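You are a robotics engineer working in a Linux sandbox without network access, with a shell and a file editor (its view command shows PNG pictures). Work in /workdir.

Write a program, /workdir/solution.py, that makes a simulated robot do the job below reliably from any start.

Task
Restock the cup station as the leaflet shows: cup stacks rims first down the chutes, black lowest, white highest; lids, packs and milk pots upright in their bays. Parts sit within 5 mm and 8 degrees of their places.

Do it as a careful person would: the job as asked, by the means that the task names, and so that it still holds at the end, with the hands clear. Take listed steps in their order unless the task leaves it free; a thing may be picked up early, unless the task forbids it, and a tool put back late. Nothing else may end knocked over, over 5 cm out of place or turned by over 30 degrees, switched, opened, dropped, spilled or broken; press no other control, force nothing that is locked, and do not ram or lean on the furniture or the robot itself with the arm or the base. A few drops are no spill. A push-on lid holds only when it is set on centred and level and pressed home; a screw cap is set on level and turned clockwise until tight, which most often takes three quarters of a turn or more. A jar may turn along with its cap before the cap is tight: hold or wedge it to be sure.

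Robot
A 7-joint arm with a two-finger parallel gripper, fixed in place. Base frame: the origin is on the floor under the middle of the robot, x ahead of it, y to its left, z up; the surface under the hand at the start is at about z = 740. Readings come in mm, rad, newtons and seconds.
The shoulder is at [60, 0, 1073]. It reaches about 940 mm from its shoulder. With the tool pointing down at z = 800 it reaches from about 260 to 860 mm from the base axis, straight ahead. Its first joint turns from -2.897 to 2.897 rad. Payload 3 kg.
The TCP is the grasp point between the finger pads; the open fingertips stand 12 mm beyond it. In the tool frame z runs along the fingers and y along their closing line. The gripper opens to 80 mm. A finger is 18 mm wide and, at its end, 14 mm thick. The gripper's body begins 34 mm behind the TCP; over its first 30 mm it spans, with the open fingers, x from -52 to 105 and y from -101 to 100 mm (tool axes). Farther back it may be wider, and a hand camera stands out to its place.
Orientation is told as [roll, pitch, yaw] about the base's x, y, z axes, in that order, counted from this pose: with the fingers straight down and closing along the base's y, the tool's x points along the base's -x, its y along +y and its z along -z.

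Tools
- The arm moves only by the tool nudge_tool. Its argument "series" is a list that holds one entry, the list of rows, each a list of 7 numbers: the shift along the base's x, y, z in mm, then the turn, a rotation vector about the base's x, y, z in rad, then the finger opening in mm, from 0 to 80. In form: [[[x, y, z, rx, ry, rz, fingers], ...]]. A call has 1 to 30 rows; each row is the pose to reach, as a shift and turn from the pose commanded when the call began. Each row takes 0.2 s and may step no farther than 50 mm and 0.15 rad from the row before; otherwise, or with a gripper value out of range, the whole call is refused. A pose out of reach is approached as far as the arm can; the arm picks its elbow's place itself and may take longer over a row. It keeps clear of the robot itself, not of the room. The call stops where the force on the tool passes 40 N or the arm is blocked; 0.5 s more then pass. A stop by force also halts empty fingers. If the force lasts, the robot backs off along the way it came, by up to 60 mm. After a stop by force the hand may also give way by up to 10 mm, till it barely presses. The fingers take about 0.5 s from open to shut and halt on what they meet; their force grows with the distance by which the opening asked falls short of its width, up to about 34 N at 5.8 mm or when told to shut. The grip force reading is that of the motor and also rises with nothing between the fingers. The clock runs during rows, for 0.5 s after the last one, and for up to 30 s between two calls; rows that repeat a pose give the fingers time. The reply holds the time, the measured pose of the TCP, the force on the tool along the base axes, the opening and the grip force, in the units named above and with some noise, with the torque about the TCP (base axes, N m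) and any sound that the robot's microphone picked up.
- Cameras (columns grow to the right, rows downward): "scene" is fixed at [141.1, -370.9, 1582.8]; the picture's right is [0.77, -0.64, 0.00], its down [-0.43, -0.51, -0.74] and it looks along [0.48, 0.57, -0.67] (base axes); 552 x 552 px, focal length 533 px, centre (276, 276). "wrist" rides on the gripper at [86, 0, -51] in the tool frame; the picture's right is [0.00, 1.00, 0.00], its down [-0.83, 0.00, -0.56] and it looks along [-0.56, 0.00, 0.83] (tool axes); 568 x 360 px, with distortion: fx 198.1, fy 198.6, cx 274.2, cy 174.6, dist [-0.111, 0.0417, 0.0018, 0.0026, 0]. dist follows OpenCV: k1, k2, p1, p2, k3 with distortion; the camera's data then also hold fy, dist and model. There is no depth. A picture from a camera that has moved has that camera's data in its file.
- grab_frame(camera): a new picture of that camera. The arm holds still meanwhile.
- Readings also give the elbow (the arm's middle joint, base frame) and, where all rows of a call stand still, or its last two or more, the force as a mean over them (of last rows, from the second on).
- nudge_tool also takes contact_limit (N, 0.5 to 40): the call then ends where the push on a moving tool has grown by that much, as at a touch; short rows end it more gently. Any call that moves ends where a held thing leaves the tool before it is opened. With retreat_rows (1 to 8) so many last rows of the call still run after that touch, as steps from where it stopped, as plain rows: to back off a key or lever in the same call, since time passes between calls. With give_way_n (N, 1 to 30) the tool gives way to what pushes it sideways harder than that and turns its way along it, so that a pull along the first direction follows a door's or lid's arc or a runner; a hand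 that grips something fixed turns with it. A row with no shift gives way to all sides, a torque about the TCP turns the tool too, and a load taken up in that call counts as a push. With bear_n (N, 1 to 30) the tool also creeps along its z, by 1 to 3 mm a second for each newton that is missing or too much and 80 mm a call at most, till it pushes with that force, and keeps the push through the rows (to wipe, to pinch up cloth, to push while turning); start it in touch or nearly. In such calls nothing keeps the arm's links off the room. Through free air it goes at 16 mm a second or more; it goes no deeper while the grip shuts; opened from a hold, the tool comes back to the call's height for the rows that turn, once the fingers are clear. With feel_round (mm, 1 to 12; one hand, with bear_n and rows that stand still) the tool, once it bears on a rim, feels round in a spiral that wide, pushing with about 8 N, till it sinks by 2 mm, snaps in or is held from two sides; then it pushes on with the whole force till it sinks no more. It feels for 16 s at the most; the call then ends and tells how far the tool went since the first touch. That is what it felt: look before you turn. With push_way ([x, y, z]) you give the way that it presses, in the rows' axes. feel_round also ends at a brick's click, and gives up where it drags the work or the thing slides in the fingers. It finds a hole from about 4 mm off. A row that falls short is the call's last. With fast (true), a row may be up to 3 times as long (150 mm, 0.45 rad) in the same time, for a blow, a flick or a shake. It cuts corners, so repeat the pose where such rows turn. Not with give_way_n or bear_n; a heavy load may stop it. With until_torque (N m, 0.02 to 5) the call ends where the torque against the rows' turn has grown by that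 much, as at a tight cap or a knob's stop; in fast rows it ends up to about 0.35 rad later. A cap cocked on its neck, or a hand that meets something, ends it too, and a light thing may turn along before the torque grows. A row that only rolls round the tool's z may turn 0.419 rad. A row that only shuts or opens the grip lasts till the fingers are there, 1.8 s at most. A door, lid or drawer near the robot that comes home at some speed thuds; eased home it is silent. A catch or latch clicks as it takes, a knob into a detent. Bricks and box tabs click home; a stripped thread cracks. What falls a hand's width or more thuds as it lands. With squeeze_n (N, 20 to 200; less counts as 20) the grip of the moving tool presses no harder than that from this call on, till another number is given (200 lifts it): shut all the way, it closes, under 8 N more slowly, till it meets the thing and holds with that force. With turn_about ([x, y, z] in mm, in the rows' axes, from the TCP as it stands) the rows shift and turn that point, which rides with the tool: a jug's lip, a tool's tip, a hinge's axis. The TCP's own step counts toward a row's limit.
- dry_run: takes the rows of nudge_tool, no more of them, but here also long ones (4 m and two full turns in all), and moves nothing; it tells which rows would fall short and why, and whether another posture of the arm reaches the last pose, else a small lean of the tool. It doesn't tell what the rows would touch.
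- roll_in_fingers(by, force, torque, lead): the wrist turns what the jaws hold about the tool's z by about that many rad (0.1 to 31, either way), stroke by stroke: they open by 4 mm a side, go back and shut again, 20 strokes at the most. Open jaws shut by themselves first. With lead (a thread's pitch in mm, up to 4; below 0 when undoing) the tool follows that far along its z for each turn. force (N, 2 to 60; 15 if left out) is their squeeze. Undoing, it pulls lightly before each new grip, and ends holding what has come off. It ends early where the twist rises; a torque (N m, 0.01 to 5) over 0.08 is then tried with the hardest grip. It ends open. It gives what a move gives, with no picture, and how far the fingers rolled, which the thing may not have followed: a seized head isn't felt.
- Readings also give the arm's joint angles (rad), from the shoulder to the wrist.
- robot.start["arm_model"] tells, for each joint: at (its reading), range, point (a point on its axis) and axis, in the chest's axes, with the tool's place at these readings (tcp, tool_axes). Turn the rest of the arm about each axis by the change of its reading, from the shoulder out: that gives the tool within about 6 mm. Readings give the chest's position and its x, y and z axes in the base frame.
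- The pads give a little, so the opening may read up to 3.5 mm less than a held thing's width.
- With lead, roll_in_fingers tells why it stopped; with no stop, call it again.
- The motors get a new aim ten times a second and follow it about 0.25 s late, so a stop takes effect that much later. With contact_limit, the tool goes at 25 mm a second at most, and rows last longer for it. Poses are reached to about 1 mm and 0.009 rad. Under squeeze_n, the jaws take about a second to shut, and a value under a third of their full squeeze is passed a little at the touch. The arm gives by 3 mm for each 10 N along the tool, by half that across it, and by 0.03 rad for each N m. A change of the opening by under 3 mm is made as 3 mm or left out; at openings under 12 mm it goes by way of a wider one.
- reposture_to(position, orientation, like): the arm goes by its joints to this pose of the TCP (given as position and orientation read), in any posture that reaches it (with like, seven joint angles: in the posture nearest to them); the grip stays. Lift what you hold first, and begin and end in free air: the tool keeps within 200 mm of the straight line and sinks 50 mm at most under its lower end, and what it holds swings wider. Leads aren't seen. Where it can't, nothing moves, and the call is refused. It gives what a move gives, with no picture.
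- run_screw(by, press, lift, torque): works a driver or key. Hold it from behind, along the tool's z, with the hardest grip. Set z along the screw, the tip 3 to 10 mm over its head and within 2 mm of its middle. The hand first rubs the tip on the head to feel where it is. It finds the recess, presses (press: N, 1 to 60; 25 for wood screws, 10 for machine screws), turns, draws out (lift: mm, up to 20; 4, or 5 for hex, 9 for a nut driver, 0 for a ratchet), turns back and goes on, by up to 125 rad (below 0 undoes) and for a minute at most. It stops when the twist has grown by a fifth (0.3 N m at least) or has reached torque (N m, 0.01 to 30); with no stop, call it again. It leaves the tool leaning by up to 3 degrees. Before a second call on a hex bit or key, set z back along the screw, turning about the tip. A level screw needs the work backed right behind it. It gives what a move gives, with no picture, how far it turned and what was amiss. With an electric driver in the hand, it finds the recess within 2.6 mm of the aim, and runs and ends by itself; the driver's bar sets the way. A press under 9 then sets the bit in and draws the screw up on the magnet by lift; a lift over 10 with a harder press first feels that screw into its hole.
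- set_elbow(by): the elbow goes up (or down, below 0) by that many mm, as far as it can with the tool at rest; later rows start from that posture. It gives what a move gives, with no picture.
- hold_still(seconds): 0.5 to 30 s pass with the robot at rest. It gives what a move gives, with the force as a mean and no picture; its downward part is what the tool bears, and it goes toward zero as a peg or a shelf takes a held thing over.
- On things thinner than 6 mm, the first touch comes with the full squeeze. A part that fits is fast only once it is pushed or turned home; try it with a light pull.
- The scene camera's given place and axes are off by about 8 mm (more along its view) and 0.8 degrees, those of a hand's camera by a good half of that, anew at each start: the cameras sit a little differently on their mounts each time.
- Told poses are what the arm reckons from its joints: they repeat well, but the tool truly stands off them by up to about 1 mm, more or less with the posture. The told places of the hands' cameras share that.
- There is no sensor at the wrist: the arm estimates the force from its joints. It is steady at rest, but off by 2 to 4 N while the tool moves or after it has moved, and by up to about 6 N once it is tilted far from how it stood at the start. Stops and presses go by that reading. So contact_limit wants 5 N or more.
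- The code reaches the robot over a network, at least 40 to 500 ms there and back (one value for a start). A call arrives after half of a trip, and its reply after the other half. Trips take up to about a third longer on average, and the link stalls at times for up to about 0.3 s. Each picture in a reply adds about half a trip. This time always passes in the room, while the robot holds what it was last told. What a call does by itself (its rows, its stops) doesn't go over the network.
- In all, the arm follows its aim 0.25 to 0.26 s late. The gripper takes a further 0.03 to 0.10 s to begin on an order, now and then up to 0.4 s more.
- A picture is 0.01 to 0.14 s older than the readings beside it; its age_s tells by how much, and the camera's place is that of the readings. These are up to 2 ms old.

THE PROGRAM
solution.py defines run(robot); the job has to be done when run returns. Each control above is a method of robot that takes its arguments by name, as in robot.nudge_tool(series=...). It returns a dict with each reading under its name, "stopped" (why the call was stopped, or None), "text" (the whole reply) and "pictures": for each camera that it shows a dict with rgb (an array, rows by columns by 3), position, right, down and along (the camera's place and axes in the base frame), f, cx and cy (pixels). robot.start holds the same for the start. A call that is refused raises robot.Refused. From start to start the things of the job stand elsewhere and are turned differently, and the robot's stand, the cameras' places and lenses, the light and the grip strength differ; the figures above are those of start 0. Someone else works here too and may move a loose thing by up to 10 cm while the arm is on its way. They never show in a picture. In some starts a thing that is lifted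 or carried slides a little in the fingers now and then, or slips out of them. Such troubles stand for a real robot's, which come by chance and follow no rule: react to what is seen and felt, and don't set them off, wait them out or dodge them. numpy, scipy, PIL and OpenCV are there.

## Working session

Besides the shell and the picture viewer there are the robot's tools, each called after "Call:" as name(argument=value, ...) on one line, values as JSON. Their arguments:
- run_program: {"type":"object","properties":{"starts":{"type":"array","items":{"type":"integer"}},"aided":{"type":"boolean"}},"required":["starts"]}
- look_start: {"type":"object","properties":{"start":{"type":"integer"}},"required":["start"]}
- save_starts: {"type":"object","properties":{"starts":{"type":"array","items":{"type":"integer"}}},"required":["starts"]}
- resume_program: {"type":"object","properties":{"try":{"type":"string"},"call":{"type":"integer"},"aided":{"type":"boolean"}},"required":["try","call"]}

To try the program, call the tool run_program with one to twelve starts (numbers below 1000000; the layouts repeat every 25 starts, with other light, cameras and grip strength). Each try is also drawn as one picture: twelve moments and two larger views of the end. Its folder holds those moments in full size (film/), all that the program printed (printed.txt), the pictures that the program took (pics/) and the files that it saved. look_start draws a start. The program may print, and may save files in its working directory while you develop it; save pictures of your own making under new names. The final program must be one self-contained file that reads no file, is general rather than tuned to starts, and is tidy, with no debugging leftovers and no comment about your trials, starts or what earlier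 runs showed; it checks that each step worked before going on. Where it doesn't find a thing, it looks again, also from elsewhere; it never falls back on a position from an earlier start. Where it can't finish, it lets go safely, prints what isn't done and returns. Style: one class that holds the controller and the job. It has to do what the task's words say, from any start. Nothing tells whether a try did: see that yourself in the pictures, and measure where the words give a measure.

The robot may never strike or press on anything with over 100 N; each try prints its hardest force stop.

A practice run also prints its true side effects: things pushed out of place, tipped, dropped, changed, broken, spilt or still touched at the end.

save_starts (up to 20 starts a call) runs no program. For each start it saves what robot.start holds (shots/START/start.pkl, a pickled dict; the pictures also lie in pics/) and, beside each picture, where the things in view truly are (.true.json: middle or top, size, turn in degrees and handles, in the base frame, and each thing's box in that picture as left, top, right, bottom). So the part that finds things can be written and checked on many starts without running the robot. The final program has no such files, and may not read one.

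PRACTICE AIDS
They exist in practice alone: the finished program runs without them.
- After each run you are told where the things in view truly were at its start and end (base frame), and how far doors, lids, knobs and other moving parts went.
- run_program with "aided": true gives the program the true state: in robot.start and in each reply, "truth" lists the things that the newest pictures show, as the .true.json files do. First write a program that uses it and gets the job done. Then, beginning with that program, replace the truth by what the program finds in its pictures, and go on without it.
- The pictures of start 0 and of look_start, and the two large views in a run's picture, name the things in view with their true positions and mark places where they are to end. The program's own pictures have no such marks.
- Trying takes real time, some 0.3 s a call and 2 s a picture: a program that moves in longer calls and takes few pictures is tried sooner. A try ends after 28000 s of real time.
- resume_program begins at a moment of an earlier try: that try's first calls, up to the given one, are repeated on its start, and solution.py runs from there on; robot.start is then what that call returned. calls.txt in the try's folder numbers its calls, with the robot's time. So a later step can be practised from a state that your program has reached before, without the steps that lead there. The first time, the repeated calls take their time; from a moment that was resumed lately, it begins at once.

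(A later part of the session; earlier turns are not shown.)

```bash
cd /workdir; cat src/g_parts.py src/g_rests.py
```

```text
    # ----- finding the parts -----

    def furniture(self):
        return moved(self.station, TOWERS + [PACK_BAYS, PLATE] + LID_BAYS) + self.shelf

    def tones(self, view):
        """Lightness and warmth of each pixel, against the table's colour in that picture."""
        if view.tones is None:
            spots = carry(self.station, lattice(range(-600, 601, 30), range(-220, 400, 30), [0]))
            spots = spots[self.in_sight(view, spots, self.furniture() + moved(self.station, [FOOT]))]
            if len(spots) > 15:
                white = np.median(sample(view.smooth, self.project(view, spots)), 0)
            else:
                white = np.percentile(view.smooth, 85, axis=(0, 1))
            colour = view.smooth / np.maximum(white, 30).astype(np.float32)
            light = colour.mean(2)
            view.tones = np.dstack([light, (colour[..., 0] - colour[..., 2]) / (light + 0.03)])
        return view.tones

    @staticmethod
    def painted(tones, paint):
        return ((tones > paint[::2]) & (tones < paint[1::2])).all(-1)

    def outline(self, part):
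        """The edge model of a part among the other things."""
        others = self.furniture() + self.part_solids(part)

        def model(view, frame):
            eye = carry(inv(frame), [self.eye(view)[:3, 3]])[0]
            step = max(1.5, norm(eye - Z * part.kind.height / 2) / 70)
            lines = [(silhouette(body.corners, eye, 0, step), body) for body in part.sort.outlined]
            lines += [(edge(mark, 0, step), None) for mark in part.kind.marks
                      if (eye[2] > mark[0, 2] + 5 if mark[0, 2] else eye[2] < -5)]
            edges = np.vstack([
                line[~hidden(eye, line[:, :3], [body for body in part.kind.bodies if body is not own])]
                for line, own in lines])
            return edges[self.in_sight(view, carry(frame, edges[:, :3]), others)]

        return model

    def colour_share(self, part, frame, patch, paint, views):
        """The share of a patch of a part at some pose that shows a paint; None if it is not in sight."""
        others = self.furniture() + self.part_solids(part)
        points, normals, hits = carry(frame, patch[:, :3]), patch[:, 3:] @ frame[:3, :3].T, []
        for view in views:
            slant = (unit(self.eye(view)[:3, 3] - points) * normals).sum(1)
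            seen = points[((slant > 0.25) | (slant == 0)) & self.in_sight(view, points, others)]
            hits += list(self.painted(self.pick_pixels(self.tones(view), self.project(view, seen)), paint))
        return np.mean(hits) if len(hits) > 4 else None

    def colour_match(self, part, views):
        """How well a part shows the paints of its sort; it is in doubt while its first patch is hidden."""
        first, *others = (self.colour_share(part, part.pose, *patch, views) for patch in part.sort.patches)
        return min(share for share in (0.4 if first is None else first, *others) if share is not None)

    def best_views(self, part, views, count=4):
        """The pictures that show most of a part from nearest."""
        model = self.outline(part)
        middle = carry(part.pose, [Z * part.kind.height / 2])
        near = [view for view in views if self.in_sight(view, middle, [])[0]]
        sizes = [len(model(view, part.pose)) for view in near]
        return [near[k] for k in np.argsort(sizes)[::-1][:count] if sizes[k] > 12]

    def likeness(self, part, views, quality):
        """How well a part's edges and colours fit the pictures, given the quality of its last fit."""
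        edges = 0.55 * self.seek(views, self.outline(part), part.pose, part.pose[None])[0] + 0.6 * quality
        witnesses = min(1, 0.7 * len(views))
        return edges * witnesses * min(1, 0.2 + self.colour_match(part, views)) * self.room_for(part)

    def refine(self, part, views):
        """Shifts and turns a part on the table till it fits the pictures; tells how well."""
        start = part.pose

        def place(numbers):
            frame = pose(turn=Z * numbers[2]) @ start
            frame[:3, 3] = start[:3, 3] + (*numbers[:2], 0)
            return frame

        slack = (5, 5, 1e-6 if part.kind.disc and abs(start[2, 2]) > 0.95 else 0.15)
        numbers, quality = self.fit(views, self.outline(part), place, slack, (3, 2, 1.5))
        part.pose = place(numbers)
        return quality

    def peaks(self, views, z, solids, measure, least):
        """The places on the table over which a measure peaks, taken where pictures fall on a level plane."""
        grid = self.floor_grid(self.station, np.arange(-640, 640, 2.0), np.arange(-330, 420, 2.0), z)
        coarse, total, weights = grid[2::5, 2::5], 0, 0.4
        for view in views:
            eye = self.eye(view)[:3, 3]
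            flat, valid = self.flatten(view, np.dstack([view.smooth, self.filled(view)]), grid)
            free = ~hidden(eye, coarse.reshape(-1, 3), solids).reshape(coarse.shape[:2])
            steep = free * unit(eye - coarse)[..., 2].clip(0) ** 3
            weight = cv2.erode(cv2.resize(steep, valid.shape[::-1]) * valid, np.ones((9, 9)))
            down, across = np.gradient(flat[..., :3], axis=(0, 1))
            slopes = (across + 1j * down) * (weight > 0)[..., None]
            power = (np.abs(slopes) ** 2).sum(2) + (view.grain / 1.5) ** 2
            total = total + weight * measure((slopes ** 2).sum(2) / power, flat[..., 3])
            weights = weights + weight
        score = blur(total / weights, 0.8)
        found = (score == cv2.dilate(score, np.ones((21, 21)))) & (score > least)
        spots = (grid[found] - z * Z)[np.argsort(-score[found])]
        return spots[clearance(spots[:, None] + 3 * Z, moved(self.station, [FOOT]) + self.part_solids(), 10) > 8]

    def filled(self, view):
        """Where a picture shows the colour of a pack's filling."""
        return np.any([self.painted(self.tones(view), paint) for paint in (WOOD, GOLD, NAVY)], 0)

    def hints(self, kind, views):
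        """Places where a part of some kind may stand, by its round top or its filling's colour."""
        radius, z = kind.disc or (0, 75)
        offsets = np.arange(-16, 17) * 2.0
        spokes = offsets + 1j * offsets[:, None]
        kernel = np.exp(-((np.abs(spokes) - radius) / 1.8) ** 2)
        kernel = kernel / kernel.sum() * np.exp(2j * np.angle(spokes))

        def measure(edges, filled):
            if kind.disc:
                return cv2.filter2D(edges.real, -1, kernel.real) + cv2.filter2D(edges.imag, -1, kernel.imag)
            return blur(filled, 5) - 0.5 * blur(filled, 16)

        return self.peaks(views, z, self.furniture(), measure, 0.13)

    def odd_spots(self, views):
        """Places where edges run in all directions although no known thing is there."""
        def measure(edges, _):
            return blur(np.abs(edges), 11) - np.hypot(blur(edges.real, 11), blur(edges.imag, 11))

        return self.peaks(views, 20, self.furniture() + self.part_solids(), measure, 0.03)

    def room_for(self, part):
        """Whether an account of a part leaves room for the things that are known."""
        points = carry(part.pose, np.vstack([part.kind.points, part.kind.height / 2 * Z]))[None]
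        return clearance(points, moved(self.station, CORE) + self.shelf + self.part_solids(part), 1)[0] > -4.5

    def classify(self, part, sorts, views):
        """Gives a part the sort whose colours it shows best; tells how well."""
        matches = []
        for part.sort in sorts:
            matches.append(self.colour_match(part, views))
        part.sort = sorts[np.argmax(matches)]
        return max(matches)

    @staticmethod
    def account(sort, frame):
        return Record(kind=sort.kind, sort=sort, pose=frame, slot=None, hemmed=None, distinct=0.3, score=0)

    def examine(self, sorts, rest, spot, span, views):
        """The best account of a part of one of some like sorts that rests in some way near a spot."""
        part = self.account(sorts[0], pose(spot) @ rest)
        near = self.best_views(part, views)
        if not near or span < 20 and self.classify(part, sorts, near) < 0.15:
            return part
        model, steps = self.outline(part), range(-span, span + 1, 3)
        shifts = pose(lattice(steps, steps, [0]))
        yaws = range(0, 360 if abs(rest[2, 2]) < 0.95 else 1 if part.kind.disc else 180, 10)
        trials = [self.seek(near, model, frame, shifts @ frame) for frame in pose(spot) @ spin(Z, yaws) @ rest]
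        accounts = []
        for _, frame in sorted(trials, key=lambda trial: -trial[0])[:1 + len(trials) // 8]:
            accounts.append(account := copy(part))
            account.pose = frame
            near = self.best_views(account, views) if span > 20 else near
            self.classify(account, sorts, near)
            account.score = self.likeness(account, near, self.refine(account, near))
        best = max(accounts, key=lambda account: account.score)
        if span > 20 and best.score > 0.15:
            tipped = self.tipped(best, self.best_views(best, views))
            if tipped.score > best.score + 0.08 and -4 < self.altitude(tipped) < 10:
                return tipped
        return best

    def tipped(self, part, views):
        """An account of a part as it fits the pictures when it need not rest level."""
        middle, tipped = pose(Z * part.kind.height / 2), copy(part)

        def place(numbers):
            return part.pose @ middle @ pose(numbers[:3], numbers[3:]) @ inv(middle)

        slack = (5, 5, 5, 0.2, 0.2, 1e-6 if part.kind.disc else 0.2)
        numbers, quality = self.fit(views, self.outline(part), place, slack, (4, 3, 2, 1.5, 1.5))
        tipped.pose = place(numbers)
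        tipped.score = self.likeness(tipped, views, quality)
        return tipped

    @staticmethod
    def altitude(part):
        return carry(part.pose, part.kind.points)[:, 2].min() - TABLE

    def missing(self, sort):
        return sort.count - sum(part.sort is sort for part in self.parts)

    def forget(self, part):
        """Notes that a part has to be looked for."""
        self.parts = [other for other in self.parts if other is not part]
        self.lost.append(part)
        self.scans = 0
        if part.slot:
            part.slot.part = None

    def presence(self, part, view):
        """How well a picture shows a part where it is believed to be; 1 if it cannot tell."""
        model = self.outline(part)
        if norm(self.eye(view)[:3, 3] - part.pose[:3, 3]) > 450 or len(model(view, part.pose)) < 35:
            return 1
        return self.seek([view], model, part.pose, NEARBY @ part.pose)[0]

    def seated(self, part, view):
        """Whether a picture shows a part in its place, by its edges and the colour of its top."""
        score, frame = self.seek([view], self.outline(part), part.pose, part.pose @ NEARBY)
        top = max(part.sort.patches, key=lambda patch: patch[0][0, 2])
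        return score > part.sort.seated and (self.colour_share(part, frame, *top, [view]) or 0) > 0.4

    def absent(self, view, place):
        """Forgets the loose parts near a pose that a picture does not show, and returns them."""
        gone = [part for part in self.loose() if norm((part.pose - place)[:2, 3]) < NEAR
                and self.presence(part, view) < part.distinct]
        for part in gone:
            part.distinct -= 0.12
            self.forget(part)
        return gone

    def review(self, view):
        """Checks that the loose parts near the hand are still where they were."""
        if gone := self.absent(view, view.tool):
            raise Setback(f"the {gone[0].sort.name} is not seen where it was")

    def wanted(self):
        """The sorts of which parts are missing, in one list for each kind."""
        groups = [[sort for sort in sorts if self.missing(sort)] for sorts in (CUPS, PACKS, LIDS, [MILK])]
        return list(filter(None, groups))

    def adopt(self, accounts, least=None):
        """Takes the accounts that are sure, or over some score, for true: the best first, and none that clash."""
        for part in sorted(accounts, key=lambda part: -part.score):
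            if part.score > (least or part.kind.sure) and self.missing(part.sort) and self.room_for(part):
                self.parts.append(part)

    def find_parts(self, views):
        """Adds the missing parts that the pictures show: the plainly upright ones, then the others.

        A lid stack looks much the same standing and lying, so both are weighed. A faint
        account is believed only once the whole table has been scanned for a better one.
        """
        accounts = [self.examine(sorts, np.eye(4), spot, 0 if sorts[0].kind.disc else 15, views)
                    for sorts in self.wanted()
                    for spot in self.hints(sorts[0].kind, views)[:6 + sum(map(self.missing, sorts))]]
        accounts += [self.examine([part.sort], LID.rests[1], part.pose[:3, 3], 21, views)
                     for part in accounts if part.kind is LID and part.score > LIKENESS]
        self.adopt(accounts)
        for spot in self.odd_spots(views)[:3 + sum(map(self.missing, SORTS))] if self.wanted() else []:
            accounts += [self.examine(sorts, rest, spot, max(21, int(0.4 * sorts[0].kind.height)), views)
                         for sorts in self.wanted() for rest in sorts[0].kind.rests]
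            self.adopt(accounts)
        self.adopt(accounts, LIKENESS + 0.05 * (len(SCAN_TURNS) - self.scans))

    # ----- finding parts that fell on the station -----

    def compare(self):
        """Pictures of the station like the first ones, with maps of what has changed for no known reason."""
        views, window = [], np.ones((5, 5), np.uint8)
        for empty in self.empty_views:
            for view in self.look_from(empty.joints[None], 12):
                old = empty.smooth * np.median(view.smooth / (empty.smooth + 1), axis=(0, 1))
                gap = np.maximum(view.smooth - cv2.dilate(old, window), cv2.erode(old, window) - view.smooth)
                change = np.minimum(norm(gap.clip(0), axis=2) / (0.25 * old.mean(2) + 10), 1)
                telling = cv2.erode(self.beside(view, self.part_solids()) * empty.free, window, borderValue=0)
                view.change = np.where(telling, change, 0.4).astype(np.float32)
                views.append(view)
        return views

    def changed_spots(self, views):
        """The points over the station that have changed in most pictures."""
        spots = carry(self.station, lattice(range(-140, 141, 5), range(-115, 111, 5), range(20, 151, 5)))
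        votes = np.mean([self.pick_pixels(blur(view.change, 7), self.project(view, spots)) for view in views], 0)
        votes[clearance(spots[:, None], moved(self.station, CORE[:-7]) + self.part_solids(), 10) < 8] = 0
        for _ in range(3):
            yield (spot := spots[votes.argmax()])
            votes[norm(spots - spot, axis=1) < 40] = 0

    def jitter(self, kind, frames, size, count):
        """For each of some poses of a part, itself and others that are shifted and turned at random."""
        steps = self.random.normal(0, size, (*frames.shape[:-2], count, 6))
        steps[..., 0, :] = 0
        turns = steps[..., 3:] * (1, 1, not kind.disc) * 2.5 / kind.height
        middle = pose(Z * kind.height / 2)
        return frames[..., None, :, :] @ middle @ pose(steps[..., :3], turns) @ inv(middle)

    def cover(self, sort, frames, views):
        """For poses of a part, how well it would account for the changes and the colours in the pictures."""
        points, middle = sort.kind.points, Z * sort.kind.height / 2
        body = middle + 0.85 * (points[::len(points) // 40] - middle)
        total = 0
        for view in views:
            total += self.pick_pixels(view.change, self.project(view, carry(frames, body))).mean(-1)
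            for patch, paint in sort.patches:
                shown = view.change * self.painted(self.tones(view), paint)
                total += 0.3 * self.pick_pixels(shown, self.project(view, carry(frames, patch[::3, :3]))).mean(-1)
        return total

    def hunt(self, sort, spot, views):
        """The best account of a part that rests in any way round a point."""
        kind, turns = sort.kind, Rotation.random(60, self.random).as_rotvec()
        frames = pose(spot, turns) @ pose(-Z * kind.height / 2)
        for size in (8, 8, 5, 5, 3, 3):
            trials = self.jitter(kind, frames, size, 40)
            covers = self.cover(sort, trials, views)
            frames = trials[np.arange(len(frames)), covers.argmax(1)]
        accounts = [self.account(sort, frame) for frame in frames[np.argsort(-covers.max(1))]]
        near = self.best_views(accounts[0], views)
        for size, count in ((3, 40), (2.5, 20), (1.5, 8)):
            for part in accounts[:count]:
                part.score, part.pose = self.seek(
                    near, self.outline(part), part.pose, self.jitter(kind, part.pose, size, 300))
            accounts = sorted(accounts[:count], key=lambda part: -part.score)
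        return max((self.tipped(part, near) for part in accounts), key=lambda part: part.score)

    def find_on_station(self, sorts):
        """Adds missing parts that rest on the station, in their places or not."""
        views = self.compare()
        for spot, sort in product(self.changed_spots(views) if len(views) > 2 else [], sorts):
            if self.missing(sort):
                self.adopt([self.hunt(sort, spot, views)], LIKENESS)
        for part, slot in product(self.loose(), self.slots):
            if part.sort is slot.sort and not slot.part and self.in_place(part, slot):
                self.occupy(slot, part)
        return views

    def in_place(self, part, slot):
        """Whether an account of a part agrees with a place."""
        offset, middle = inv(self.station @ slot.seat) @ part.pose, Z * part.kind.height / 2
        return norm(carry(offset, [middle]) - middle) < 5.5 and offset[2, 2] > np.cos(10 * DEG)
```

```bash
cd /workdir; cat src/h_plan.py
```

```text
    # ----- planning -----

    @staticmethod
    def grasp(level, lean, skew=0, roll=0):
        """The tool's pose in a part's frame; with a lean over 0 the camera is on top."""
        return (pose(np.multiply.outer(level, Z)) @ spin(Z, skew) @ spin(Y, lean) @ spin(X, roll)
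                @ DOWN @ inv(PADS))

    def holds(self, kind):
        """The ways to hold a kind of part for putting it in its place, each with its cost."""
        handling = HANDLING[kind.name]
        return [(abs(lean) / 15 + (level - handling.levels[0]) / 3, inv(self.grasp(level, lean)))
                for level, lean in product(handling.levels, handling.leans)]

    @staticmethod
    def worth(room):
        """What some room round the hand is worth: the first few mm count most."""
        return room + 2 * np.minimum(room - 6, 0)

    def approach(self, part, frames, holds, costs, opening, back, like=None):
        """The best of some ways to bring the hand to a part's pose and away again, or None.

        The hand comes down from a safe height and covers the last stretch against the
        vector back. Room counts for a way; its cost, strained joints and a posture unlike
        the one given count against it. Ways that ended in a bump are avoided, and after
        setbacks chance has a say, so that a way that failed is not taken again and again.
        """
        solids, hand = self.obstacles(part), self.hand_points(opening)
        frames, holds = np.broadcast_arrays(frames, holds)
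        tools = frames @ inv(holds)
        bumps = sum((apart(tools, bump) < 14 for bump in self.bumps), np.zeros(len(tools)))
        costs = costs + 4 * bumps + np.clip(self.setbacks - 1, 0, 5) * self.random.random(len(tools))
        room = np.where(bumps < 3, np.inf, 0)
        for points in (hand[::8], hand):
            rows = np.flatnonzero(room > LEAST_ROOM)
            room[rows] = clearance(carry(tools[rows], points), solids, AMPLE_ROOM)
        rows = np.flatnonzero(room > LEAST_ROOM)
        best = None
        for elbow in (0, 1, -1):
            prices = costs[rows] + 8 * abs(elbow)
            if not len(rows) or best and best.merit > (self.worth(room[rows]) - prices).max() - 1:
                break
            joints, reached = self.postures(tools[rows], elbow)
            strain = self.strain(joints)
            usable = reached & (strain < 1) & (self.arm_room(joints, solids) > LEAST_ROOM)
            prices += np.abs(joints - (joints if like is None else like)) @ (0, 0, 1.5, 0, 1.5, 0, 0.5)
            hopes = self.worth(room[rows]) - prices - 5 * strain
            for k in [k for k in np.argsort(-hopes) if usable[k]][:20]:
                if best and best.merit > hopes[k] - 1:
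                    break
                plan = Record(part=part, frame=frames[rows[k]], hold=holds[rows[k]], opening=opening, back=back)
                if self.lead_away(plan, joints[k], solids):
                    plan.merit -= prices[k]
                    best = plan if not best or plan.merit > best.merit else best
        return best

    def lead_away(self, plan, joints, solids):
        """Completes a plan with the best climb to the safe height; tells whether there is one.

        A load is only taken as far along it as it needs to come free.
        """
        tool, kind = plan.frame @ inv(plan.hold), plan.part.kind
        hand = carry(tool, self.hand_points(plan.opening))
        load = carry(plan.frame, kind.points)
        shares, drifts = np.linspace(0, 1, 7), np.array([0, -0.3, 0.5, -0.7, 1, -1.2])
        near = (clearance(hand + np.outer(shares, plan.back)[:, None], solids, AMPLE_ROOM) + shares).min()
        if near < LEAST_ROOM:
            return False
        sunk = load - SAG * kind.height * plan.frame[:3, 2]
        lowest = min(hand[:, 2].min(), sunk[:, 2].min())
        rises = max(15, TABLE + self.layer() + 18 - lowest - plan.back[2]) + np.arange(0, 100, 15)
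        free = clearance(sunk + plan.back + np.outer(rises, Z)[:, None], solids, 15 if kind is PACK else 2)
        rise = rises[free.argmax()]
        climbs = rise * (Z + np.outer(drifts, unit((tool[:3, 3] - self.shoulder) * (1, 1, 0))))
        ways = plan.back + climbs[:, None] * shares[:, None] ** 1.5
        stops = pose(ways[:, ::2]) @ tool
        angles, reached = self.inverse(stops.reshape(-1, 4, 4), joints, 18)
        rooms = np.where(reached, self.arm_room(angles, solids), -1).reshape(-1, 4).min(1)
        strains = np.maximum(self.strain(angles).reshape(-1, 4).max(1), self.strain(joints))
        plan.merit = -np.inf
        for k in np.flatnonzero((rooms > LEAST_ROOM) & (strains < 1)):
            room, cost = min(near, rooms[k]), 5 * strains[k] + abs(drifts[k])
            if self.worth(room) - cost > plan.merit:
                room = min(room, clearance(hand + ways[k, 1:, None], solids, AMPLE_ROOM).min(),
                           clearance(load + ways[k, 1:, None], solids, AMPLE_ROOM).min() + 4)
                if room > LEAST_ROOM and self.worth(room) - cost > plan.merit:
                    plan.merit, plan.room = self.worth(room) - cost, room
                    plan.high, plan.joints = stops[k, -1], angles[4 * k + 3]
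                    low = clearance(np.vstack([hand, sunk]) + ways[k, ::2, None], solids, 10).argmax()
                    plan.low, plan.low_joints = stops[k, low], angles[4 * k + low]
                    plan.swept = np.vstack([hand, load]) + np.vstack([0 * Z, ways[k]])[:, None]
        return plan.merit > -np.inf

    def plan_pick(self, part, hold, like=None):
        """How to take a part from the table so that it is held in some way."""
        turns = spin(Z, HANDLING[part.kind.name].turns)
        return self.approach(part, part.pose @ turns, hold, np.zeros(len(turns)),
                             part.kind.width + PICK_GAP, 50 * Z, like)

    def plan_release(self, part, slot, hold):
        """How to put a part that is held in some way into its place."""
        handling = HANDLING[part.kind.name]
        seat, turns = self.station @ slot.seat, spin(Z, handling.turns)
        frames = np.concatenate([seat @ release @ turns for _, release in handling.releases])
        costs = np.repeat([cost for cost, _ in handling.releases], len(turns)).astype(float)
        camera = (frames @ inv(hold))[:, :3, 0]
        if part.kind is CUP:
            costs += 2 * (1 + camera @ seat[:3, 1])
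        elif part.kind is PACK:
            costs += 1 + camera @ seat[:3, 0] * np.sign(slot.seat[0, 3])
        return self.approach(part, frames, hold, costs, part.kind.width + RELEASE_GAP,
                             seat[:3, 2] * (handling.depth + 12), np.zeros(7))

    def plan_transfer(self, slot, parts):
        """Of some parts, the one that best goes to a place, with the ways to do it; or None."""
        best = None
        for cost, hold in self.holds(slot.sort.kind):
            if best and best.merit > 3 * AMPLE_ROOM - cost - 5:
                continue
            release = self.plan_release(parts[0], slot, hold)
            for part in parts:
                if release and (not best or AMPLE_ROOM + 2 * release.merit - cost > best.merit + 1):
                    pick = self.plan_pick(part, hold, release.joints)
                    merit = pick and pick.merit + 2 * release.merit - cost
                    if pick and (not best or merit > best.merit):
                        best = Record(slot=slot, pick=pick, release=release, merit=merit)
        return best

    def plan_rescue(self, part, leans=STANDING_LEANS, roll=0, gap=PICK_GAP):
        """Any way to take a part off the table, be it askew, that lets it be set down better; or None."""
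        kind, standing = part.kind, leans is STANDING_LEANS
        levels = (74, 90) if kind is PACK else HANDLING[kind.name].levels if standing else [0.45 * kind.height]
        grips = np.array(list(product(levels, leans, range(0, 360, 10), {roll, -roll})), float)
        if standing:
            grips = grips[carry(self.grasp(*grips.T), PALM_POINTS[::4])[..., 2].min(1) > 8]
        heights, slants, skews, _ = grips.T
        costs, widths = np.abs(slants) / 40 + (heights - levels[0]) / 10, np.full(len(grips), kind.width)
        turns, grips[:, 2] = spin(Z, skews * (kind is not PACK)), skews * (kind is PACK)
        if kind is PACK:
            costs += np.abs((grips[:, 2] + 45) % 90 - 45) / (8 if part.pose[2, 2] > 0.9 else 1)
            widths[np.abs(grips[:, 2] % 180 - 90) < 25] = 25
        plans = [self.approach(part, part.pose @ turns[rows], inv(self.grasp(*grips[rows].T)), costs[rows],
                               width + gap, 50 * Z) for width in set(widths) for rows in [widths == width]]
        return max(filter(None, plans), key=lambda plan: plan.merit, default=None)

    def plan_drag(self, part):
        """How to draw a part that rests flat into the open with the shut fingers on its top, or None."""
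        upright = part.pose[2, 2] > 0.9
        if part.kind is not (LID if upright else PACK):
            return None
        body = carry(part.pose, part.kind.points)
        top = np.r_[carry(part.pose, [0.3 * part.kind.height * Z])[0, :2], body[:, 2].max()]
        leans, yaws, _ = lattice((0, 15, -15, 30, -30), range(0, 360, 10), [0]).T
        tools = pose(top + 4 * Z) @ self.grasp(0 * leans, leans, yaws)
        plan = self.approach(part, part.pose, inv(tools) @ part.pose, np.abs(leans) / 10, 0, 50 * Z)
        if not plan:
            return None
        solids, shares, tool = self.obstacles(part)[1:], np.linspace(0, 1, 9)[:, None], plan.frame @ inv(plan.hold)
        hand = carry(tool, self.hand_points(0))
        least = min(LEAST_ROOM, clearance(body[None], solids, 10)[0] - 1)
        ways = np.vstack([ring(length, 0, 24) for length in (50, 90, 130)])
        joints, reached = self.inverse(pose(1.3 * ways) @ tool, plan.joints, 18)
        ways = [way for way in ways[reached & (self.strain(joints) < 1) & (self.arm_room(joints, solids) > 8)]
                if carry(inv(self.station), [top + way])[0, 1] > -160
                and clearance(body + (shares * way)[:, None], solids, 10).min() > least
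                and clearance(hand + (shares * way)[:, None], solids, 10).min() > LEAST_ROOM]
        plan.way = max(ways, default=None, key=lambda way: clearance((body + way)[None], solids, 80)[0]
                       - norm(way) / 10 - self.awkward(top + way))
        return plan if ways else None

    def awkward(self, points):
        """How far points lie from where the arm works best, in cm."""
        return np.abs(norm(points - self.shoulder, axis=-1) - 600) / 10

    def plan_set_down(self, part):
        """How to stand the held part on a free patch of the table, or lay it there, or leave it as it is."""
        spots = carry(self.station, lattice(range(-500, 501, 20), range(-168, 121, 18), [0]))
        taken = moved(self.station, STATION) + moved(self.home, STATION) + self.shelf
        taken += self.part_solids(part) + part.shunned
        if part.kind is not POT:
            taken += moved(self.station, [block((-230, 230), (-400, 0), (0, 100))])
        free = clearance(spots[:, None] + np.outer((5, 20, 80), Z), taken, 110) - part.kind.width / 2
        costs = self.awkward(spots) / 6 + norm(spots - part.pose[:3, 3], axis=1) / 150 - free / 8
        best = [k for k in np.argsort(costs) if free[k] > 12][:150]
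        best = best[::len(best) // 60 + 1]
        for rest in (*spin(Y, (0, 90, -90, 110, -110) if part.kind.disc else [0]), part.pose):
            rest = pose(-carry(rest, [Z * part.kind.height / 2])[0]) @ rest
            turns = spin(Z, range(0, 360, 20)) @ pose(-Z * carry(rest, part.kind.points)[:, 2].min()) @ rest
            frames = (pose(spots[best])[:, None] @ turns).reshape(-1, 4, 4)
            overhead = clearance(carry(frames, [100 * Z]) + 60 * Z, taken, 80)
            if plan := self.approach(part, frames, part.hold, np.repeat(costs[best], len(turns)) - overhead / 20,
                                     part.gap + PICK_GAP, 50 * Z, self.joints()):
                return plan
        return None

    def loose(self, sort=None):
        """The known parts that lie about on the table, all or those of one sort."""
        return [part for part in self.parts
                if not part.slot and part is not self.held and (sort is None or part.sort is sort)]

    def imagine(self, loose, filled, station):
        """A copy of the controller to plan in, with other loose parts, filled places and station's pose."""
        twin = copy(self)
        twin.station = station
        twin.parts = loose + [Record(kind=slot.sort.kind, pose=station @ slot.seat) for slot in filled]
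        return twin

    def cleared(self, part):
        """A copy of the controller to plan in, in which only one part lies about."""
        return self.imagine([part], [slot for slot in self.slots if slot.part], self.station)

    def in_the_way(self, swept, part=None):
        """The loose parts, but for one, that some moving points come near to, nearest first."""
        others = [other for other in self.loose() if other is not part]
        gaps = [clearance(swept, moved(other.pose, other.kind.solids), 20).min() for other in others]
        return [others[k] for k in np.argsort(gaps) if gaps[k] < 8]

    def plan_clearing(self, parts, depth=2, **manner):
        """How to take away one of some parts, or else one that is in the way of that; or None."""
        plan = next(filter(None, (self.plan_rescue(part, **manner) for part in parts)), None)
        for part in parts if depth else []:
            if not plan and (way := self.cleared(part).plan_rescue(part, **manner)):
                plan = self.plan_clearing(self.in_the_way(way.swept, part), depth - 1, **manner)
        return plan

    def hindrances(self, slot):
        """The parts that have to be moved so that a place can be filled: those for it, or others."""
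        parts, holds = self.loose(slot.sort), [hold for _, hold in self.holds(slot.sort.kind)]
        if any(self.plan_release(parts[0], slot, hold) for hold in holds):
            return parts
        twin = self.cleared(parts[0])
        way = next(filter(None, (twin.plan_release(parts[0], slot, hold) for hold in holds)), None)
        return self.in_the_way(way.swept) if way else []

    def access(self, part, station):
        """The room for taking a part when it is the only one about and the chutes are full."""
        if carry(inv(self.home), [part.pose[:3, 3]])[0, 1] < 40:
            return AMPLE_ROOM
        chutes = [slot for slot in self.slots if slot.sort.kind is CUP]
        plan = self.imagine([part], chutes, station).plan_rescue(part)
        return plan.room if plan else 0

    def hemmed_in(self):
        """The loose parts that stand too close behind the station."""
        for part in self.loose():
            if part.hemmed is None:
                part.hemmed = self.access(part, self.home) < 5
        return [part for part in self.loose() if part.hemmed]

    def plan_slide(self, part):
        """A pose of the station that frees a part, with the parts in the way of sliding it there."""
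        away = -np.sign(carry(inv(self.home), [part.pose[:3, 3]])[0, 0])
        options = []
        for x, y in product((60, 100, 130), (0, -40)):
            goal = self.home @ pose((away * x, y, 0))
            swept = carry(self.home @ pose(np.linspace((0, 0, 0), (away * x, y, 0), 10)), STATION_POINTS)
            blockers = self.in_the_way(swept, part)
            if clearance(swept, self.shelf, 10).min() > 4 and (room := self.access(part, goal)):
                options.append((self.worth(room) - norm((x, y)) / 40 - 3 * len(blockers), goal, blockers))
        return max(options, key=lambda option: option[0], default=(0, None, []))[1:]
```

```bash
cd /workdir; cat src/i_hand.py src/j_job.py src/z_run.py; cat devbase.py dev4.py dev3.py
```

```text
    # ----- handling the parts -----

    def sight_grip(self, view):
        """Measures where on the pads the part was caught."""
        part, model = self.held, self.outline(self.held)
        start = view.tool @ part.hold
        offsets = np.outer(np.arange(-3, 3.1, 0.5), np.cross(view.tool[:3, 1], start[:3, 2]))
        found = self.seek([view], model, start, pose(offsets) @ start)[1]
        shift, quality = self.fit([view], model, lambda shift: pose(shift) @ found, (1, 1, 0.02), (3, 2, 1.5))
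        part.pose = pose(shift) @ found if quality > 0.3 else start
        part.hold = part.grip = part.caught = inv(view.tool) @ part.pose
        return quality

    def sight_load(self, view):
        """Measures how far the held part has slid along its axis and swung round the pads."""
        part, model, pads = self.held, self.outline(self.held), view.tool @ PADS
        kept = view.tool @ part.grip
        if len(model(view, kept)) < 20:
            return 0

        def fitted(start, slack, reaches):
            def place(numbers):
                return pads @ pose(Y * numbers[0], Y * numbers[1]) @ inv(pads) @ start @ pose(Z * numbers[2])

            numbers, quality = self.fit([view], model, place, slack, reaches)
            return quality, place(numbers)

        quality, part.pose = fitted(kept, (0.3, 0.012, 0.25), (2, 1.5))
        slides = np.arange(-6, 0.3 * part.kind.height, 1.5)
        if part.kind.taper:
            slides = (part.gap - self.reading["grip_width"]) / part.kind.taper + np.arange(-4.5, 5, 1.5)
        least, sunk = quality + 0.12, kept @ pose(np.outer(-slides, Z))
        swings = np.arange(-24, 25).reshape(7, 7)
        for turns in swings if part.jolted else swings[3:4]:
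            trials = ((pads @ spin(Y, turns) @ inv(pads))[:, None] @ sunk).reshape(-1, 4, 4)
            score, frame = fitted(self.seek([view], model, kept, trials)[1], (0.3, 0.02, 1), (3, 2, 1.5))
            if score > max(least, quality):
                quality, part.pose = score, frame
                part.grip, part.gap = inv(view.tool) @ frame, self.reading["grip_width"]
        part.hold, part.jolted = inv(view.tool) @ part.pose, False
        return quality

    def press(self, goal, force=7):
        """Moves the tool to a pose unless it meets something; returns how far short it stays."""
        self.glide(goal, touch=force)
        return norm(difference(self.tool(), goal)[0])

    def withdraw(self):
        """Backs out to the safe height by the way that the hand came, letting go of all but a load."""
        if self.opening == 0 and not self.held:
            self.grip(min(80, self.reading["grip_width"] + PICK_GAP))
        while self.way_out:
            self.glide(self.way_out[0])
            del self.way_out[0]
            if self.reading["stopped"]:
                raise Setback("the hand was stopped on its way up")

    def reach(self, plan):
        """Brings the hand close over a loose part; returns the tool's pose for touching it."""
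        part, views = plan.part, []
        grasp = inv(part.pose) @ plan.frame @ inv(plan.hold)
        self.grip(plan.opening)
        self.travel(plan.joints)
        for _ in range(2):
            views.append(self.look())
            self.review(views[-1])
            self.refine(part, views)
            self.way_out = [plan.high]
            self.settle(pose(plan.back) @ part.pose @ grasp)
        self.way_out = [self.tool(), plan.high]
        return part.pose @ grasp

    def take(self, plan):
        """Picks a part off the table; the pads turn it square to them."""
        part, axis = plan.part, plan.hold[:3, 2]
        if self.press(tool := self.reach(plan)) > 3:
            self.bumps += [tool, tool]
            self.forget(part)
            raise Setback(f"the fingers met something on the way to the {part.sort.name}")
        part.gap = self.grip(0)
        if not part.kind.gaps[0] < part.gap < part.kind.gaps[1]:
            self.forget(part)
            raise Setback(f"the {part.sort.name} is not in the fingers")
        part.hold = PADS @ pose(turn=np.cross(axis, unit(axis * (1, 0, 1)))) @ inv(PADS) @ plan.hold
        part.tries, part.shunned, part.jolted, self.held = 0, [], part.pose[2, 2] < 0.9, part
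        self.sight_grip(self.look())
        self.way_out[-1] = plan.low
        self.withdraw()
        self.sight_load(self.look())

    def drag(self, plan):
        """Draws a low part over the table with the shut fingers on its top."""
        goal = self.reach(plan)
        self.forget(plan.part)
        if not 1 < self.press(pose(-8 * Z) @ goal) < 18:
            raise Setback(f"the fingers did not come down on the {plan.part.sort.name}")
        self.send(np.outer(np.r_[0, 0, 0, np.linspace(0, 1, 20)], (*plan.way, 0, 0, 0)),
                  bear_n=6, push_way=[0, 0, -1])
        self.way_out = [pose(plan.back) @ self.tool(), pose(plan.way) @ self.way_out[0], *self.way_out]

    def lower(self, plan, target, slack):
        """Brings the held part down as planned and lets go; target(view) tells the pose it is to get."""
        part, back = self.held, pose(plan.back)

        def aim():
            view = self.look()
            self.sight_load(view)
            if apart(part.hold, plan.hold) > 9:
                raise Setback(f"the {part.sort.name} has slid in the fingers")
            return target(view) @ inv(part.hold)

        def descend(goal, slack):
            if self.press(goal, min(7 + part.tries, 12)) > slack:
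                part.tries += 1
                self.bumps.append(tool)
                part.shunned += moved(plan.frame, part.kind.solids)
                raise Setback(f"the {part.sort.name} met something on its way down")

        self.travel(plan.low_joints)
        tool = aim()
        self.way_out = [plan.low]
        descend(back @ tool, 6)
        tool = aim()
        self.settle(back @ tool)
        self.way_out = [back @ tool, plan.low]
        descend(tool, slack)
        part.pose, self.held, self.way_out[-1] = self.tool() @ part.hold, None, plan.high
        self.grip(plan.opening)

    def occupy(self, slot, part):
        part.slot, slot.part, part.pose = slot, part, self.station @ slot.seat
        self.parts = [other for other in self.parts if other is not part] + [part]

    def confirm(self, part):
        """Whether a part is seen in its place, from where the hand is or else from the front."""
        return self.seated(part, self.look()) or any(
            self.seated(part, view) for shot in STATION_SHOTS[:5] for view in self.look_at(*shot))

    def put(self, slot, plan):
        """Puts the held part in its place; each new try aims a little differently."""
        part = self.held
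        goal = slot.seat @ PROBES[part.tries] @ inv(self.station @ slot.seat) @ plan.frame
        self.lower(plan, lambda view: self.sight_station(view) @ goal, 6)
        self.occupy(slot, part)
        self.withdraw()
        if not self.confirm(part):
            self.forget(part)
            raise Setback(f"the {part.sort.name} is not seen in its place")

    def set_down(self):
        """Sets the held part on a free patch of the table, feeling for the table."""
        part, plan = self.held, self.plan_set_down(self.held)
        if not plan:
            raise Setback(f"there is no room to set the {part.sort.name} down")

        def target(view):
            self.review(view)
            return pose(-1.5 * Z) @ plan.frame

        self.lower(plan, target, 6 + SAG * part.kind.height)
        self.forget(part)

    def slide_station(self, goal):
        """Slides the station to a pose, holding it by the wall between two of its empty bays."""
        high = pose(150 * Z) @ DIVIDER
        joints, reached = self.postures((self.station @ high)[None])
        if not reached[0]:
            raise Setback("the station is out of reach")
        self.grip(16)
        self.travel(joints[0])
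        self.way_out = [self.tool()]
        self.glide(self.station @ pose(40 * Z) @ DIVIDER)
        start = self.sight_station(self.look())
        self.settle(start @ pose(25 * Z) @ DIVIDER)
        if self.press(start @ DIVIDER) > 3 or self.grip(0) > 6:
            raise Setback("the fingers did not get hold of the station")
        for _ in range(3):
            short = self.press(goal @ DIVIDER, 38)
            if not 1.5 < short < 15:
                break
        self.shift_station(self.tool() @ inv(DIVIDER))
        self.way_out, self.unsure = [self.station @ high], True
        if short > 15:
            raise Setback("the station does not slide all the way")

    # ----- the job -----

    def scan_table(self, turn=0):
        """Pictures of the whole table, from the robot's side or turned from that by some degrees."""
        views = []
        for spot in TABLE_SPOTS:
            x, y, _ = (carry(self.station, [spot])[0] - self.shoulder) @ self.station[:3, :3]
            views += self.look_at(spot, 350, np.arctan2(y, x) / DEG - 90 + turn, 10)
        return views

    def survey(self):
        """Finds the station, the shelf and the parts."""
        pictures, tried = self.robot.start["pictures"], []
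        first = [self.view(pictures["wrist"]), self.view(pictures["scene"], on_hand=False)]
        for _, guess in self.guess_station(first):
            if len(tried) == 3 or any(apart(guess, other) < 50 for other in tried):
                continue
            tried.append(guess)
            self.station, self.shelf, mount = guess, moved(guess, [SHELF_ZONE]), self.mount
            close = [view for shot in STATION_SHOTS for view in self.look_at(*shot)]
            wide = self.scan_table()
            if len(close) > 2:
                self.station = self.seek_station(close[0], 40, 7.5)[1]
                if self.calibrate(close + wide[2:6]) > 0.45:
                    self.home, self.empty_views = self.station, close
                    self.find_shelf(close[5:6] + wide[:1] + wide[4:5] + wide[-2:])
                    return self.find_parts(close + wide)
            self.mount = mount
        raise Setback("the station is not found")

    def search(self, slot):
        """Looks for the parts that were lost from sight, round the places where they were."""
        views, places = [], []
        for part in list(self.lost):
            if all(norm((part.pose - place)[:2, 3]) > 100 for place in places):
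                places.append(part.pose)
                x, y, _ = carry(inv(self.station), [part.pose[:3, 3]])[0]
                for side, tilt in ((0, -12), (70, -5), (-70, 20)):
                    for view in self.look_at((x, y, 30), 330, side, tilt):
                        views.append(view)
                        self.absent(view, part.pose)
        lost, self.lost, self.close_ups = self.lost, [], views
        self.find_parts(views)
        for part, before in product(self.loose(), lost):
            if part.sort is before.sort and norm((part.pose - before.pose)[:3, 3]) < 3:
                part.distinct = min(part.distinct, before.distinct)
        for part in lost:
            place = part.slot or slot
            if self.missing(part.sort) and part.sort is place.sort and not place.part:
                self.occupy(place, part)
                if not self.confirm(part):
                    self.parts.pop()
                    place.part = None
        if sorts := [sort for sort in SORTS if self.missing(sort) and any(part.sort is sort for part in lost)]:
            self.close_ups += self.find_on_station(sorts)

    def clear_station(self):
        """Takes up a part that lies about on the station; tells whether it did."""
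        fallen = [part for part in self.loose() if self.altitude(part) > 5]
        for roll, leans in product((0, 12, 22, 35), (STANDING_LEANS, LAYING_LEANS)):
            if plan := self.plan_clearing(fallen, 0, leans=leans, roll=roll, gap=9):
                self.take(plan)
                return True
        return False

    def make_room(self, slot):
        """Frees a part that stands too close behind the station; tells whether it did anything.

        While the bays for the packs are empty, the station may be slid aside and back for that.
        """
        hemmed, movable = self.hemmed_in(), slot is self.steps[2][0]
        plan = self.plan_clearing(hemmed)
        if plan and plan.room < 4 and slot.sort.kind is CUP:
            plan = None
        if hemmed and movable and not plan:
            goal, blockers = self.plan_slide(hemmed[0])
            if goal is not None and not blockers and apart(goal, self.station) > 15:
                self.slide_station(goal)
                return True
            plan = self.plan_clearing(blockers)
            hemmed[0].hemmed = bool(plan)
            if not plan:
                return True
        if plan:
            self.take(plan)
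        elif movable and apart(self.home, self.station) > 15:
            self.slide_station(self.home)
        else:
            return False
        return True

    def fetch(self, slot):
        """Takes up a part for a place, or moves one that has to be moved first."""
        if not self.loose(slot.sort):
            self.setbacks = PATIENCE
            raise Setback(f"a {slot.sort.name} is not to be found")
        self.errand = self.plan_transfer(slot, self.loose(slot.sort))
        if self.errand:
            return self.take(self.errand.pick)
        parts = self.hindrances(slot)
        fallen = [part for part in parts if part.pose[2, 2] < 0.9]
        for roll in (0, 12, 22):
            if plan := (self.plan_clearing(parts, roll=roll)
                        or self.plan_clearing(fallen, leans=LAYING_LEANS, roll=roll)):
                return self.take(plan)
            if plan := next(filter(None, map(self.plan_drag, parts)), None):
                return self.drag(plan)
        self.setbacks += PATIENCE // 3
        for part in parts:
            self.forget(part)
        raise Setback(f"there is no way to bring a {slot.sort.name} to its place")

    def deliver(self, slot):
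        """Puts the held part in a place if it belongs there and can be got in; else sets it down.

        All but a cup stack have to be held as planned, and must not have slid.
        """
        part, plan = self.held, None
        firm = part.kind is CUP or self.errand and apart(part.grip, part.caught) < 12
        if part.sort is slot.sort and part.tries < len(PROBES) and firm:
            if self.errand and self.setbacks < 2 and apart(self.errand.release.hold, part.hold) < 6:
                plan = self.errand.release
            else:
                plan = self.plan_release(part, slot, part.hold)
        if plan:
            self.put(slot, plan)
        else:
            self.set_down()

    def advance(self, slot):
        """Does the next thing toward filling a place."""
        self.withdraw()
        if self.unsure:
            self.locate_station()
        elif self.lost:
            self.search(slot)
        elif self.held:
            self.deliver(slot)
        elif self.wanted() and self.scans < len(SCAN_TURNS):
            self.scans += 1
            self.find_parts(self.close_ups + self.scan_table(SCAN_TURNS[self.scans - 1]))
        else:
            self.errand = None
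            if not self.clear_station() and not self.make_room(slot):
                self.fetch(slot)

    def fill(self, slot):
        """Fills a place, unless setbacks pile up."""
        self.setbacks, self.bumps = 0, []
        for _ in range(4 * PATIENCE):
            if slot.part or self.setbacks > PATIENCE:
                break
            try:
                self.advance(slot)
            except Setback as setback:
                self.setbacks += 1
                self.report(setback)

    def free_hand(self):
        """Sets down what is still held, and takes the open hand clear of everything."""
        for _ in range(3):
            try:
                self.withdraw()
                if self.held:
                    self.set_down()
                    self.withdraw()
                return self.grip(80)
            except Setback as setback:
                self.report(setback)

    def inspect(self):
        """The places in which pictures from the front do not show their parts."""
        self.free_hand()
        views = [view for shot in STATION_SHOTS[2::-1] for view in self.look_at(*shot)]
        return [slot for slot in self.slots
                if not (slot.part and any(self.seated(slot.part, view) for view in views))]

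    @staticmethod
    def report(text):
        print(text)

    def restock(self):
        """Does the job, goes once more over what an inspection finds amiss, and tells what is left."""
        amiss = self.slots
        try:
            self.survey()
            for _ in range(2):
                for slot in amiss:
                    self.fill(slot)
                amiss = self.inspect()
                for slot in amiss:
                    if slot.part:
                        self.forget(slot.part)
                if not amiss:
                    return self.report("the station is restocked")
        except (Setback, self.robot.Refused) as setback:
            self.report(setback)
            self.free_hand()
        self.report("not done: " + ", ".join(slot.sort.name for slot in amiss))


def run(robot):
    Restocker(robot).restock()


import pickle, time, sys, traceback
np.set_printoptions(precision=1,suppress=True,linewidth=200)
def err(A,B):
    D=inv(A)@B; return np.r_[D[:3,3],Rotation.from_matrix(D[:3,:3]).as_rotvec()/DEG]
class Logged(Restocker):
    def __init__(s,robot):
        s.log=[]; s.notes=[]; s.t0=time.time(); super().__init__(robot)
    def note(s,*a):
        s.notes.append(f'[{len(s.log)}] '+' '.join(str(round(float(x),2) if isinstance(x,(float,np.floating)) else x) for x in a))
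    def at(s,p): return carry(inv(s.station),[p[:3,3]])[0].round()
    def state(s):
        return dict(mount=s.mount,station=s.station,home=s.home,shelf=s.shelf,lost=[(p.sort.name,p.pose) for p in s.lost],parts=[(p.sort.name,p.pose,[k for k,q in enumerate(s.slots) if q is p.slot],p.hold if p is s.held else None) for p in s.parts])
    def look(s):
        if s.held: s.held.pose=s.tool()@s.held.hold
        r=s.robot.grab_frame(camera="wrist"); p=r['pictures']['wrist']; v=s.view(p); v.truth=r.get('truth'); v.n=len(s.log)
        f=sys._getframe(1); names=[]
        while f and len(names)<4: names.append(f.f_code.co_name); f=f.f_back
        s.log.append(dict(tag=' '.join(names),picture={k:x for k,x in p.items() if k!='rgb'},reading={k:x for k,x in s.reading.items() if k not in('pictures','truth')},truth=r.get('truth'),state=s.state()))
        return v
    def sight_load(s,view,*a,**k):
        q=super().sight_load(view,*a,**k); p=s.held
        s.note('  load',q,err(PADS,p.hold@inv(p.nominal)@PADS),s.reading['grip_width']); return q
    def fit_station(s,views):
        f,q=super().fit_station(views); s.note('  stat',q,err(s.station,f)[[0,1,2,5]]); return f,q
    def presence(s,part,view):
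        q=super().presence(part,view)
        if q<0.4: s.note('  faint',part.sort.name,s.at(part.pose),q)
        return q
    def heed(s,r):
        if r['stopped']: s.note('  STOP',r['stopped'][:70],r['wrist_force'],s.at(pose(r['position'])))
        super().heed(r)
    def grip(s,o):
        w=super().grip(o)
        if o==0: s.note('  width',w)
        return w
    def take(s,plan):
        part=plan.part; part.nominal=plan.hold; g=inv(plan.hold)@PADS@inv(DOWN); a=Rotation.from_matrix(g[:3,:3]).as_euler('ZYX',degrees=True)
        s.note('TAKE' if s.errand else 'RESCUE',part.sort.name,s.at(part.pose),'room',plan.room,'level',g[2,3],'skew/lean/roll',a,'q',plan.joints)
        return super().take(plan)
    def put(s,slot,plan):
        s.note('PUT',[k for k,q in enumerate(s.slots) if q is slot],'room',plan.room,'q',plan.joints); return super().put(slot,plan)
    def set_down(s):
        p=s.held; s.note('SET DOWN'); super().set_down(); s.note('  at',s.at(p.pose))
    def drag(s,plan):
        s.note('DRAG',plan.part.sort.name,s.at(plan.part.pose),'room',plan.room,'way',plan.way@s.station[:3,:3]); super().drag(plan); s.note('  dragged',s.reading['wrist_force'],s.reading['text'][:0])
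    def seated(s,part,view):
        q=super().seated(part,view)
        if not q: s.note('  unseen',part.sort.name,s.at(part.pose),s.seek([view],s.outline(part),part.pose,part.pose@NEARBY)[0],s.colour_share(part,part.pose,*max(part.sort.patches,key=lambda p:p[0][0,2]),[view]))
        return q
    def slide_station(s,goal):
        s.note('SLIDE',err(s.home,goal)); super().slide_station(goal); s.note('  slid',s.reading['wrist_force'])
    def find_parts(s,views):
        old=list(s.parts); super().find_parts(views)
        s.note('FOUND',len(s.parts),[(p.sort.name,s.at(p.pose).tolist(),round(float(p.score),2),round(float(p.pose[2,2]),1)) for p in s.parts if not any(p is o for o in old)] if old else min([p.score for p in s.parts]+[9]))
    def report(s,t):
        s.note('SETBACK',t); print(f'[{len(s.log)}]',str(t)[:70],end='; ')
    def save(s):
        pickle.dump(dict(start={k:x for k,x in s.robot.start.items() if k!='pictures'},log=s.log,end=s.state()),open('log.pkl','wb'))
        open('notes.txt','w').write('\n'.join(s.notes)+'\n')
Job=Logged
def run(robot):
    j=Job(robot)
    try: j.restock()
    except Exception as e: j.note('ERR',traceback.format_exc()); print('ERR',repr(e))
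    j.save(); print('filled',sum(bool(x.part) for x in j.slots),round(time.time()-j.t0),j.reading['clock'])
class Dropper(Logged):
    """lets go of the load at a random point of its way, to practise the recovery"""
    KINDS=None; SHARE=0.6
    def __init__(s,robot):
        super().__init__(robot); s.dice=np.random.default_rng(int(abs(robot.start['position'][0]*10)+time.time())%100000); s.done=set(); s.now=None; s.drops=[]
    def fill(s,slot):
        s.now=[k for k,q in enumerate(s.slots) if q is slot][0]; super().fill(slot)
    def travel(s,goal):
        if not s.held or s.now in s.done or not s.errand: return super().travel(goal)
        s.done.add(s.now)
        if s.dice.random()>s.SHARE or (s.KINDS and s.held.kind.name not in s.KINDS): return super().travel(goal)
        stops=[s.joints()]+s.find_route(goal); P=s.forward(np.array(stops))[0][:,:3,3]; L=np.r_[0,np.cumsum(norm(np.diff(P,axis=0),axis=1))]
        d=s.dice.random()*L[-1]; k=np.searchsorted(L,d)-1; f=(d-L[k])/(L[k+1]-L[k])
        for q in stops[1:k+1]: s.swing(q)
        f0=max(0,f-40/(L[k+1]-L[k])); f1=min(1,f+40/(L[k+1]-L[k])); s.swing(stops[k]+(stops[k+1]-stops[k])*f0)
        sh,tu=difference(s.tool(),s.forward((stops[k]+(stops[k+1]-stops[k])*f1)[None])[0][0]); n=max(3,int(norm(tu)/0.14)+1); part=s.held
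        s.opening=min(80,part.gap+14); rows=[[*map(float,np.r_[sh,tu]*(i+1)/n),float(s.opening)] for i in range(n)]
        s.held=None; s.reading=s.robot.nudge_tool(series=[rows]); part.pose=s.tool()@part.hold; s.forget(part)
        s.note('DROP',s.now,part.sort.name,s.at(part.pose)); s.drops.append(s.now)
        raise Setback('dropped')
    def report(s,t):
        s.note('SETBACK',t)
        if 'not done' in str(t): print(t)
    def save(s):
        super().save(); print('drops',s.drops,'unfilled',[k for k,q in enumerate(s.slots) if not q.part])
Job=Dropper


class Layer(Logged):
    force=None
    def plan_set_down(s,part):
        if s.force is None: return super().plan_set_down(part)
        spots = carry(s.station, lattice(range(-480, 481, 20), range(-150, 121, 18), [0]))
        taken = moved(s.station, STATION) + s.shelf + s.part_solids(part) + moved(s.station, [block((-230, 230), (-400, 0), (0, 100))])
        free = clearance(spots[:, None] + np.outer((5, 20, 80), Z), taken, 110) - part.kind.width / 2
        costs = np.abs(norm(spots - s.shoulder, axis=1) - 600) / 60 - free / 8
        best = [k for k in np.argsort(costs) if free[k] > 15][:90:3]
        turns=np.concatenate([spin(Z,range(0,360,20))@s.force@spin(Z,a) for a in (0,180)])
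        for h in (0,12,25,40,55):
            frames=(pose(spots[best]+h*Z)[:,None]@turns).reshape(-1,4,4)
            if plan:=s.approach(part,frames,part.hold,np.repeat(costs[best],len(turns)),part.gap+PICK_GAP,50*Z,s.joints()): s.note('  lay h',h); return plan
    def lay(s,parts,level,leans,rest,skew=0):
        plans=[s.approach(p,p.pose@spin(Z,HANDLING[p.kind.name].turns),inv(s.grasp(level,l,skew)),np.zeros(len(HANDLING[p.kind.name].turns)),(25 if skew else p.kind.width)+PICK_GAP,50*Z) for p in parts for l in leans]
        plan=max(filter(None,plans),key=lambda p:p.merit,default=None)
        if not plan: s.note('LAY no pick'); return []
        sort=plan.part.sort; others=[p for p in s.loose(sort) if p is not plan.part]
        try:
            s.take(plan); s.force=plan.part.kind.rests[rest]; s.set_down()
        except Setback as e: s.report(e)
        s.force=None; s.tidy(); s.note('LAID',sort.name,rest)
        return [p for p in s.loose(sort) if not any(p is o for o in others)]
    def tidy(s):
        for _ in range(6):
            try:
                s.withdraw()
                if s.lost: s.search(Record(sort=None))
                elif s.held: s.set_down()
                else: return
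            except Setback as e: s.report(e)
    def pull(s,parts):
        plan=next(filter(None,map(s.plan_drag,parts)),None)
        if not plan: return s.note('PULL no plan')
        try: s.drag(plan)
        except Setback as e: s.report(e)
        s.tidy()
    def survey(s):
        super().survey()
        s.pull(s.loose(LIDS[0])); s.pull(s.loose(MILK))
        s.pull(s.lay(s.loose(PACKS[0]),74,(32,-32,45,-45),1))
        s.lay(s.loose(PACKS[2]),74,(32,-32,45,-45),1)
        s.lay(s.loose(PACKS[1]),74,(32,-32,45,-45),2,90)
        s.lay([p for p in s.loose(PACKS[0]) if p.pose[2,2]>.9],74,(32,-32,45,-45),2,90)
        s.lay(s.loose(LIDS[0]),35,(45,),1)
        s.lay(s.loose(CUPS[1]),110,(30,45,60),1)
        s.note('JOB')
Job=Layer
```

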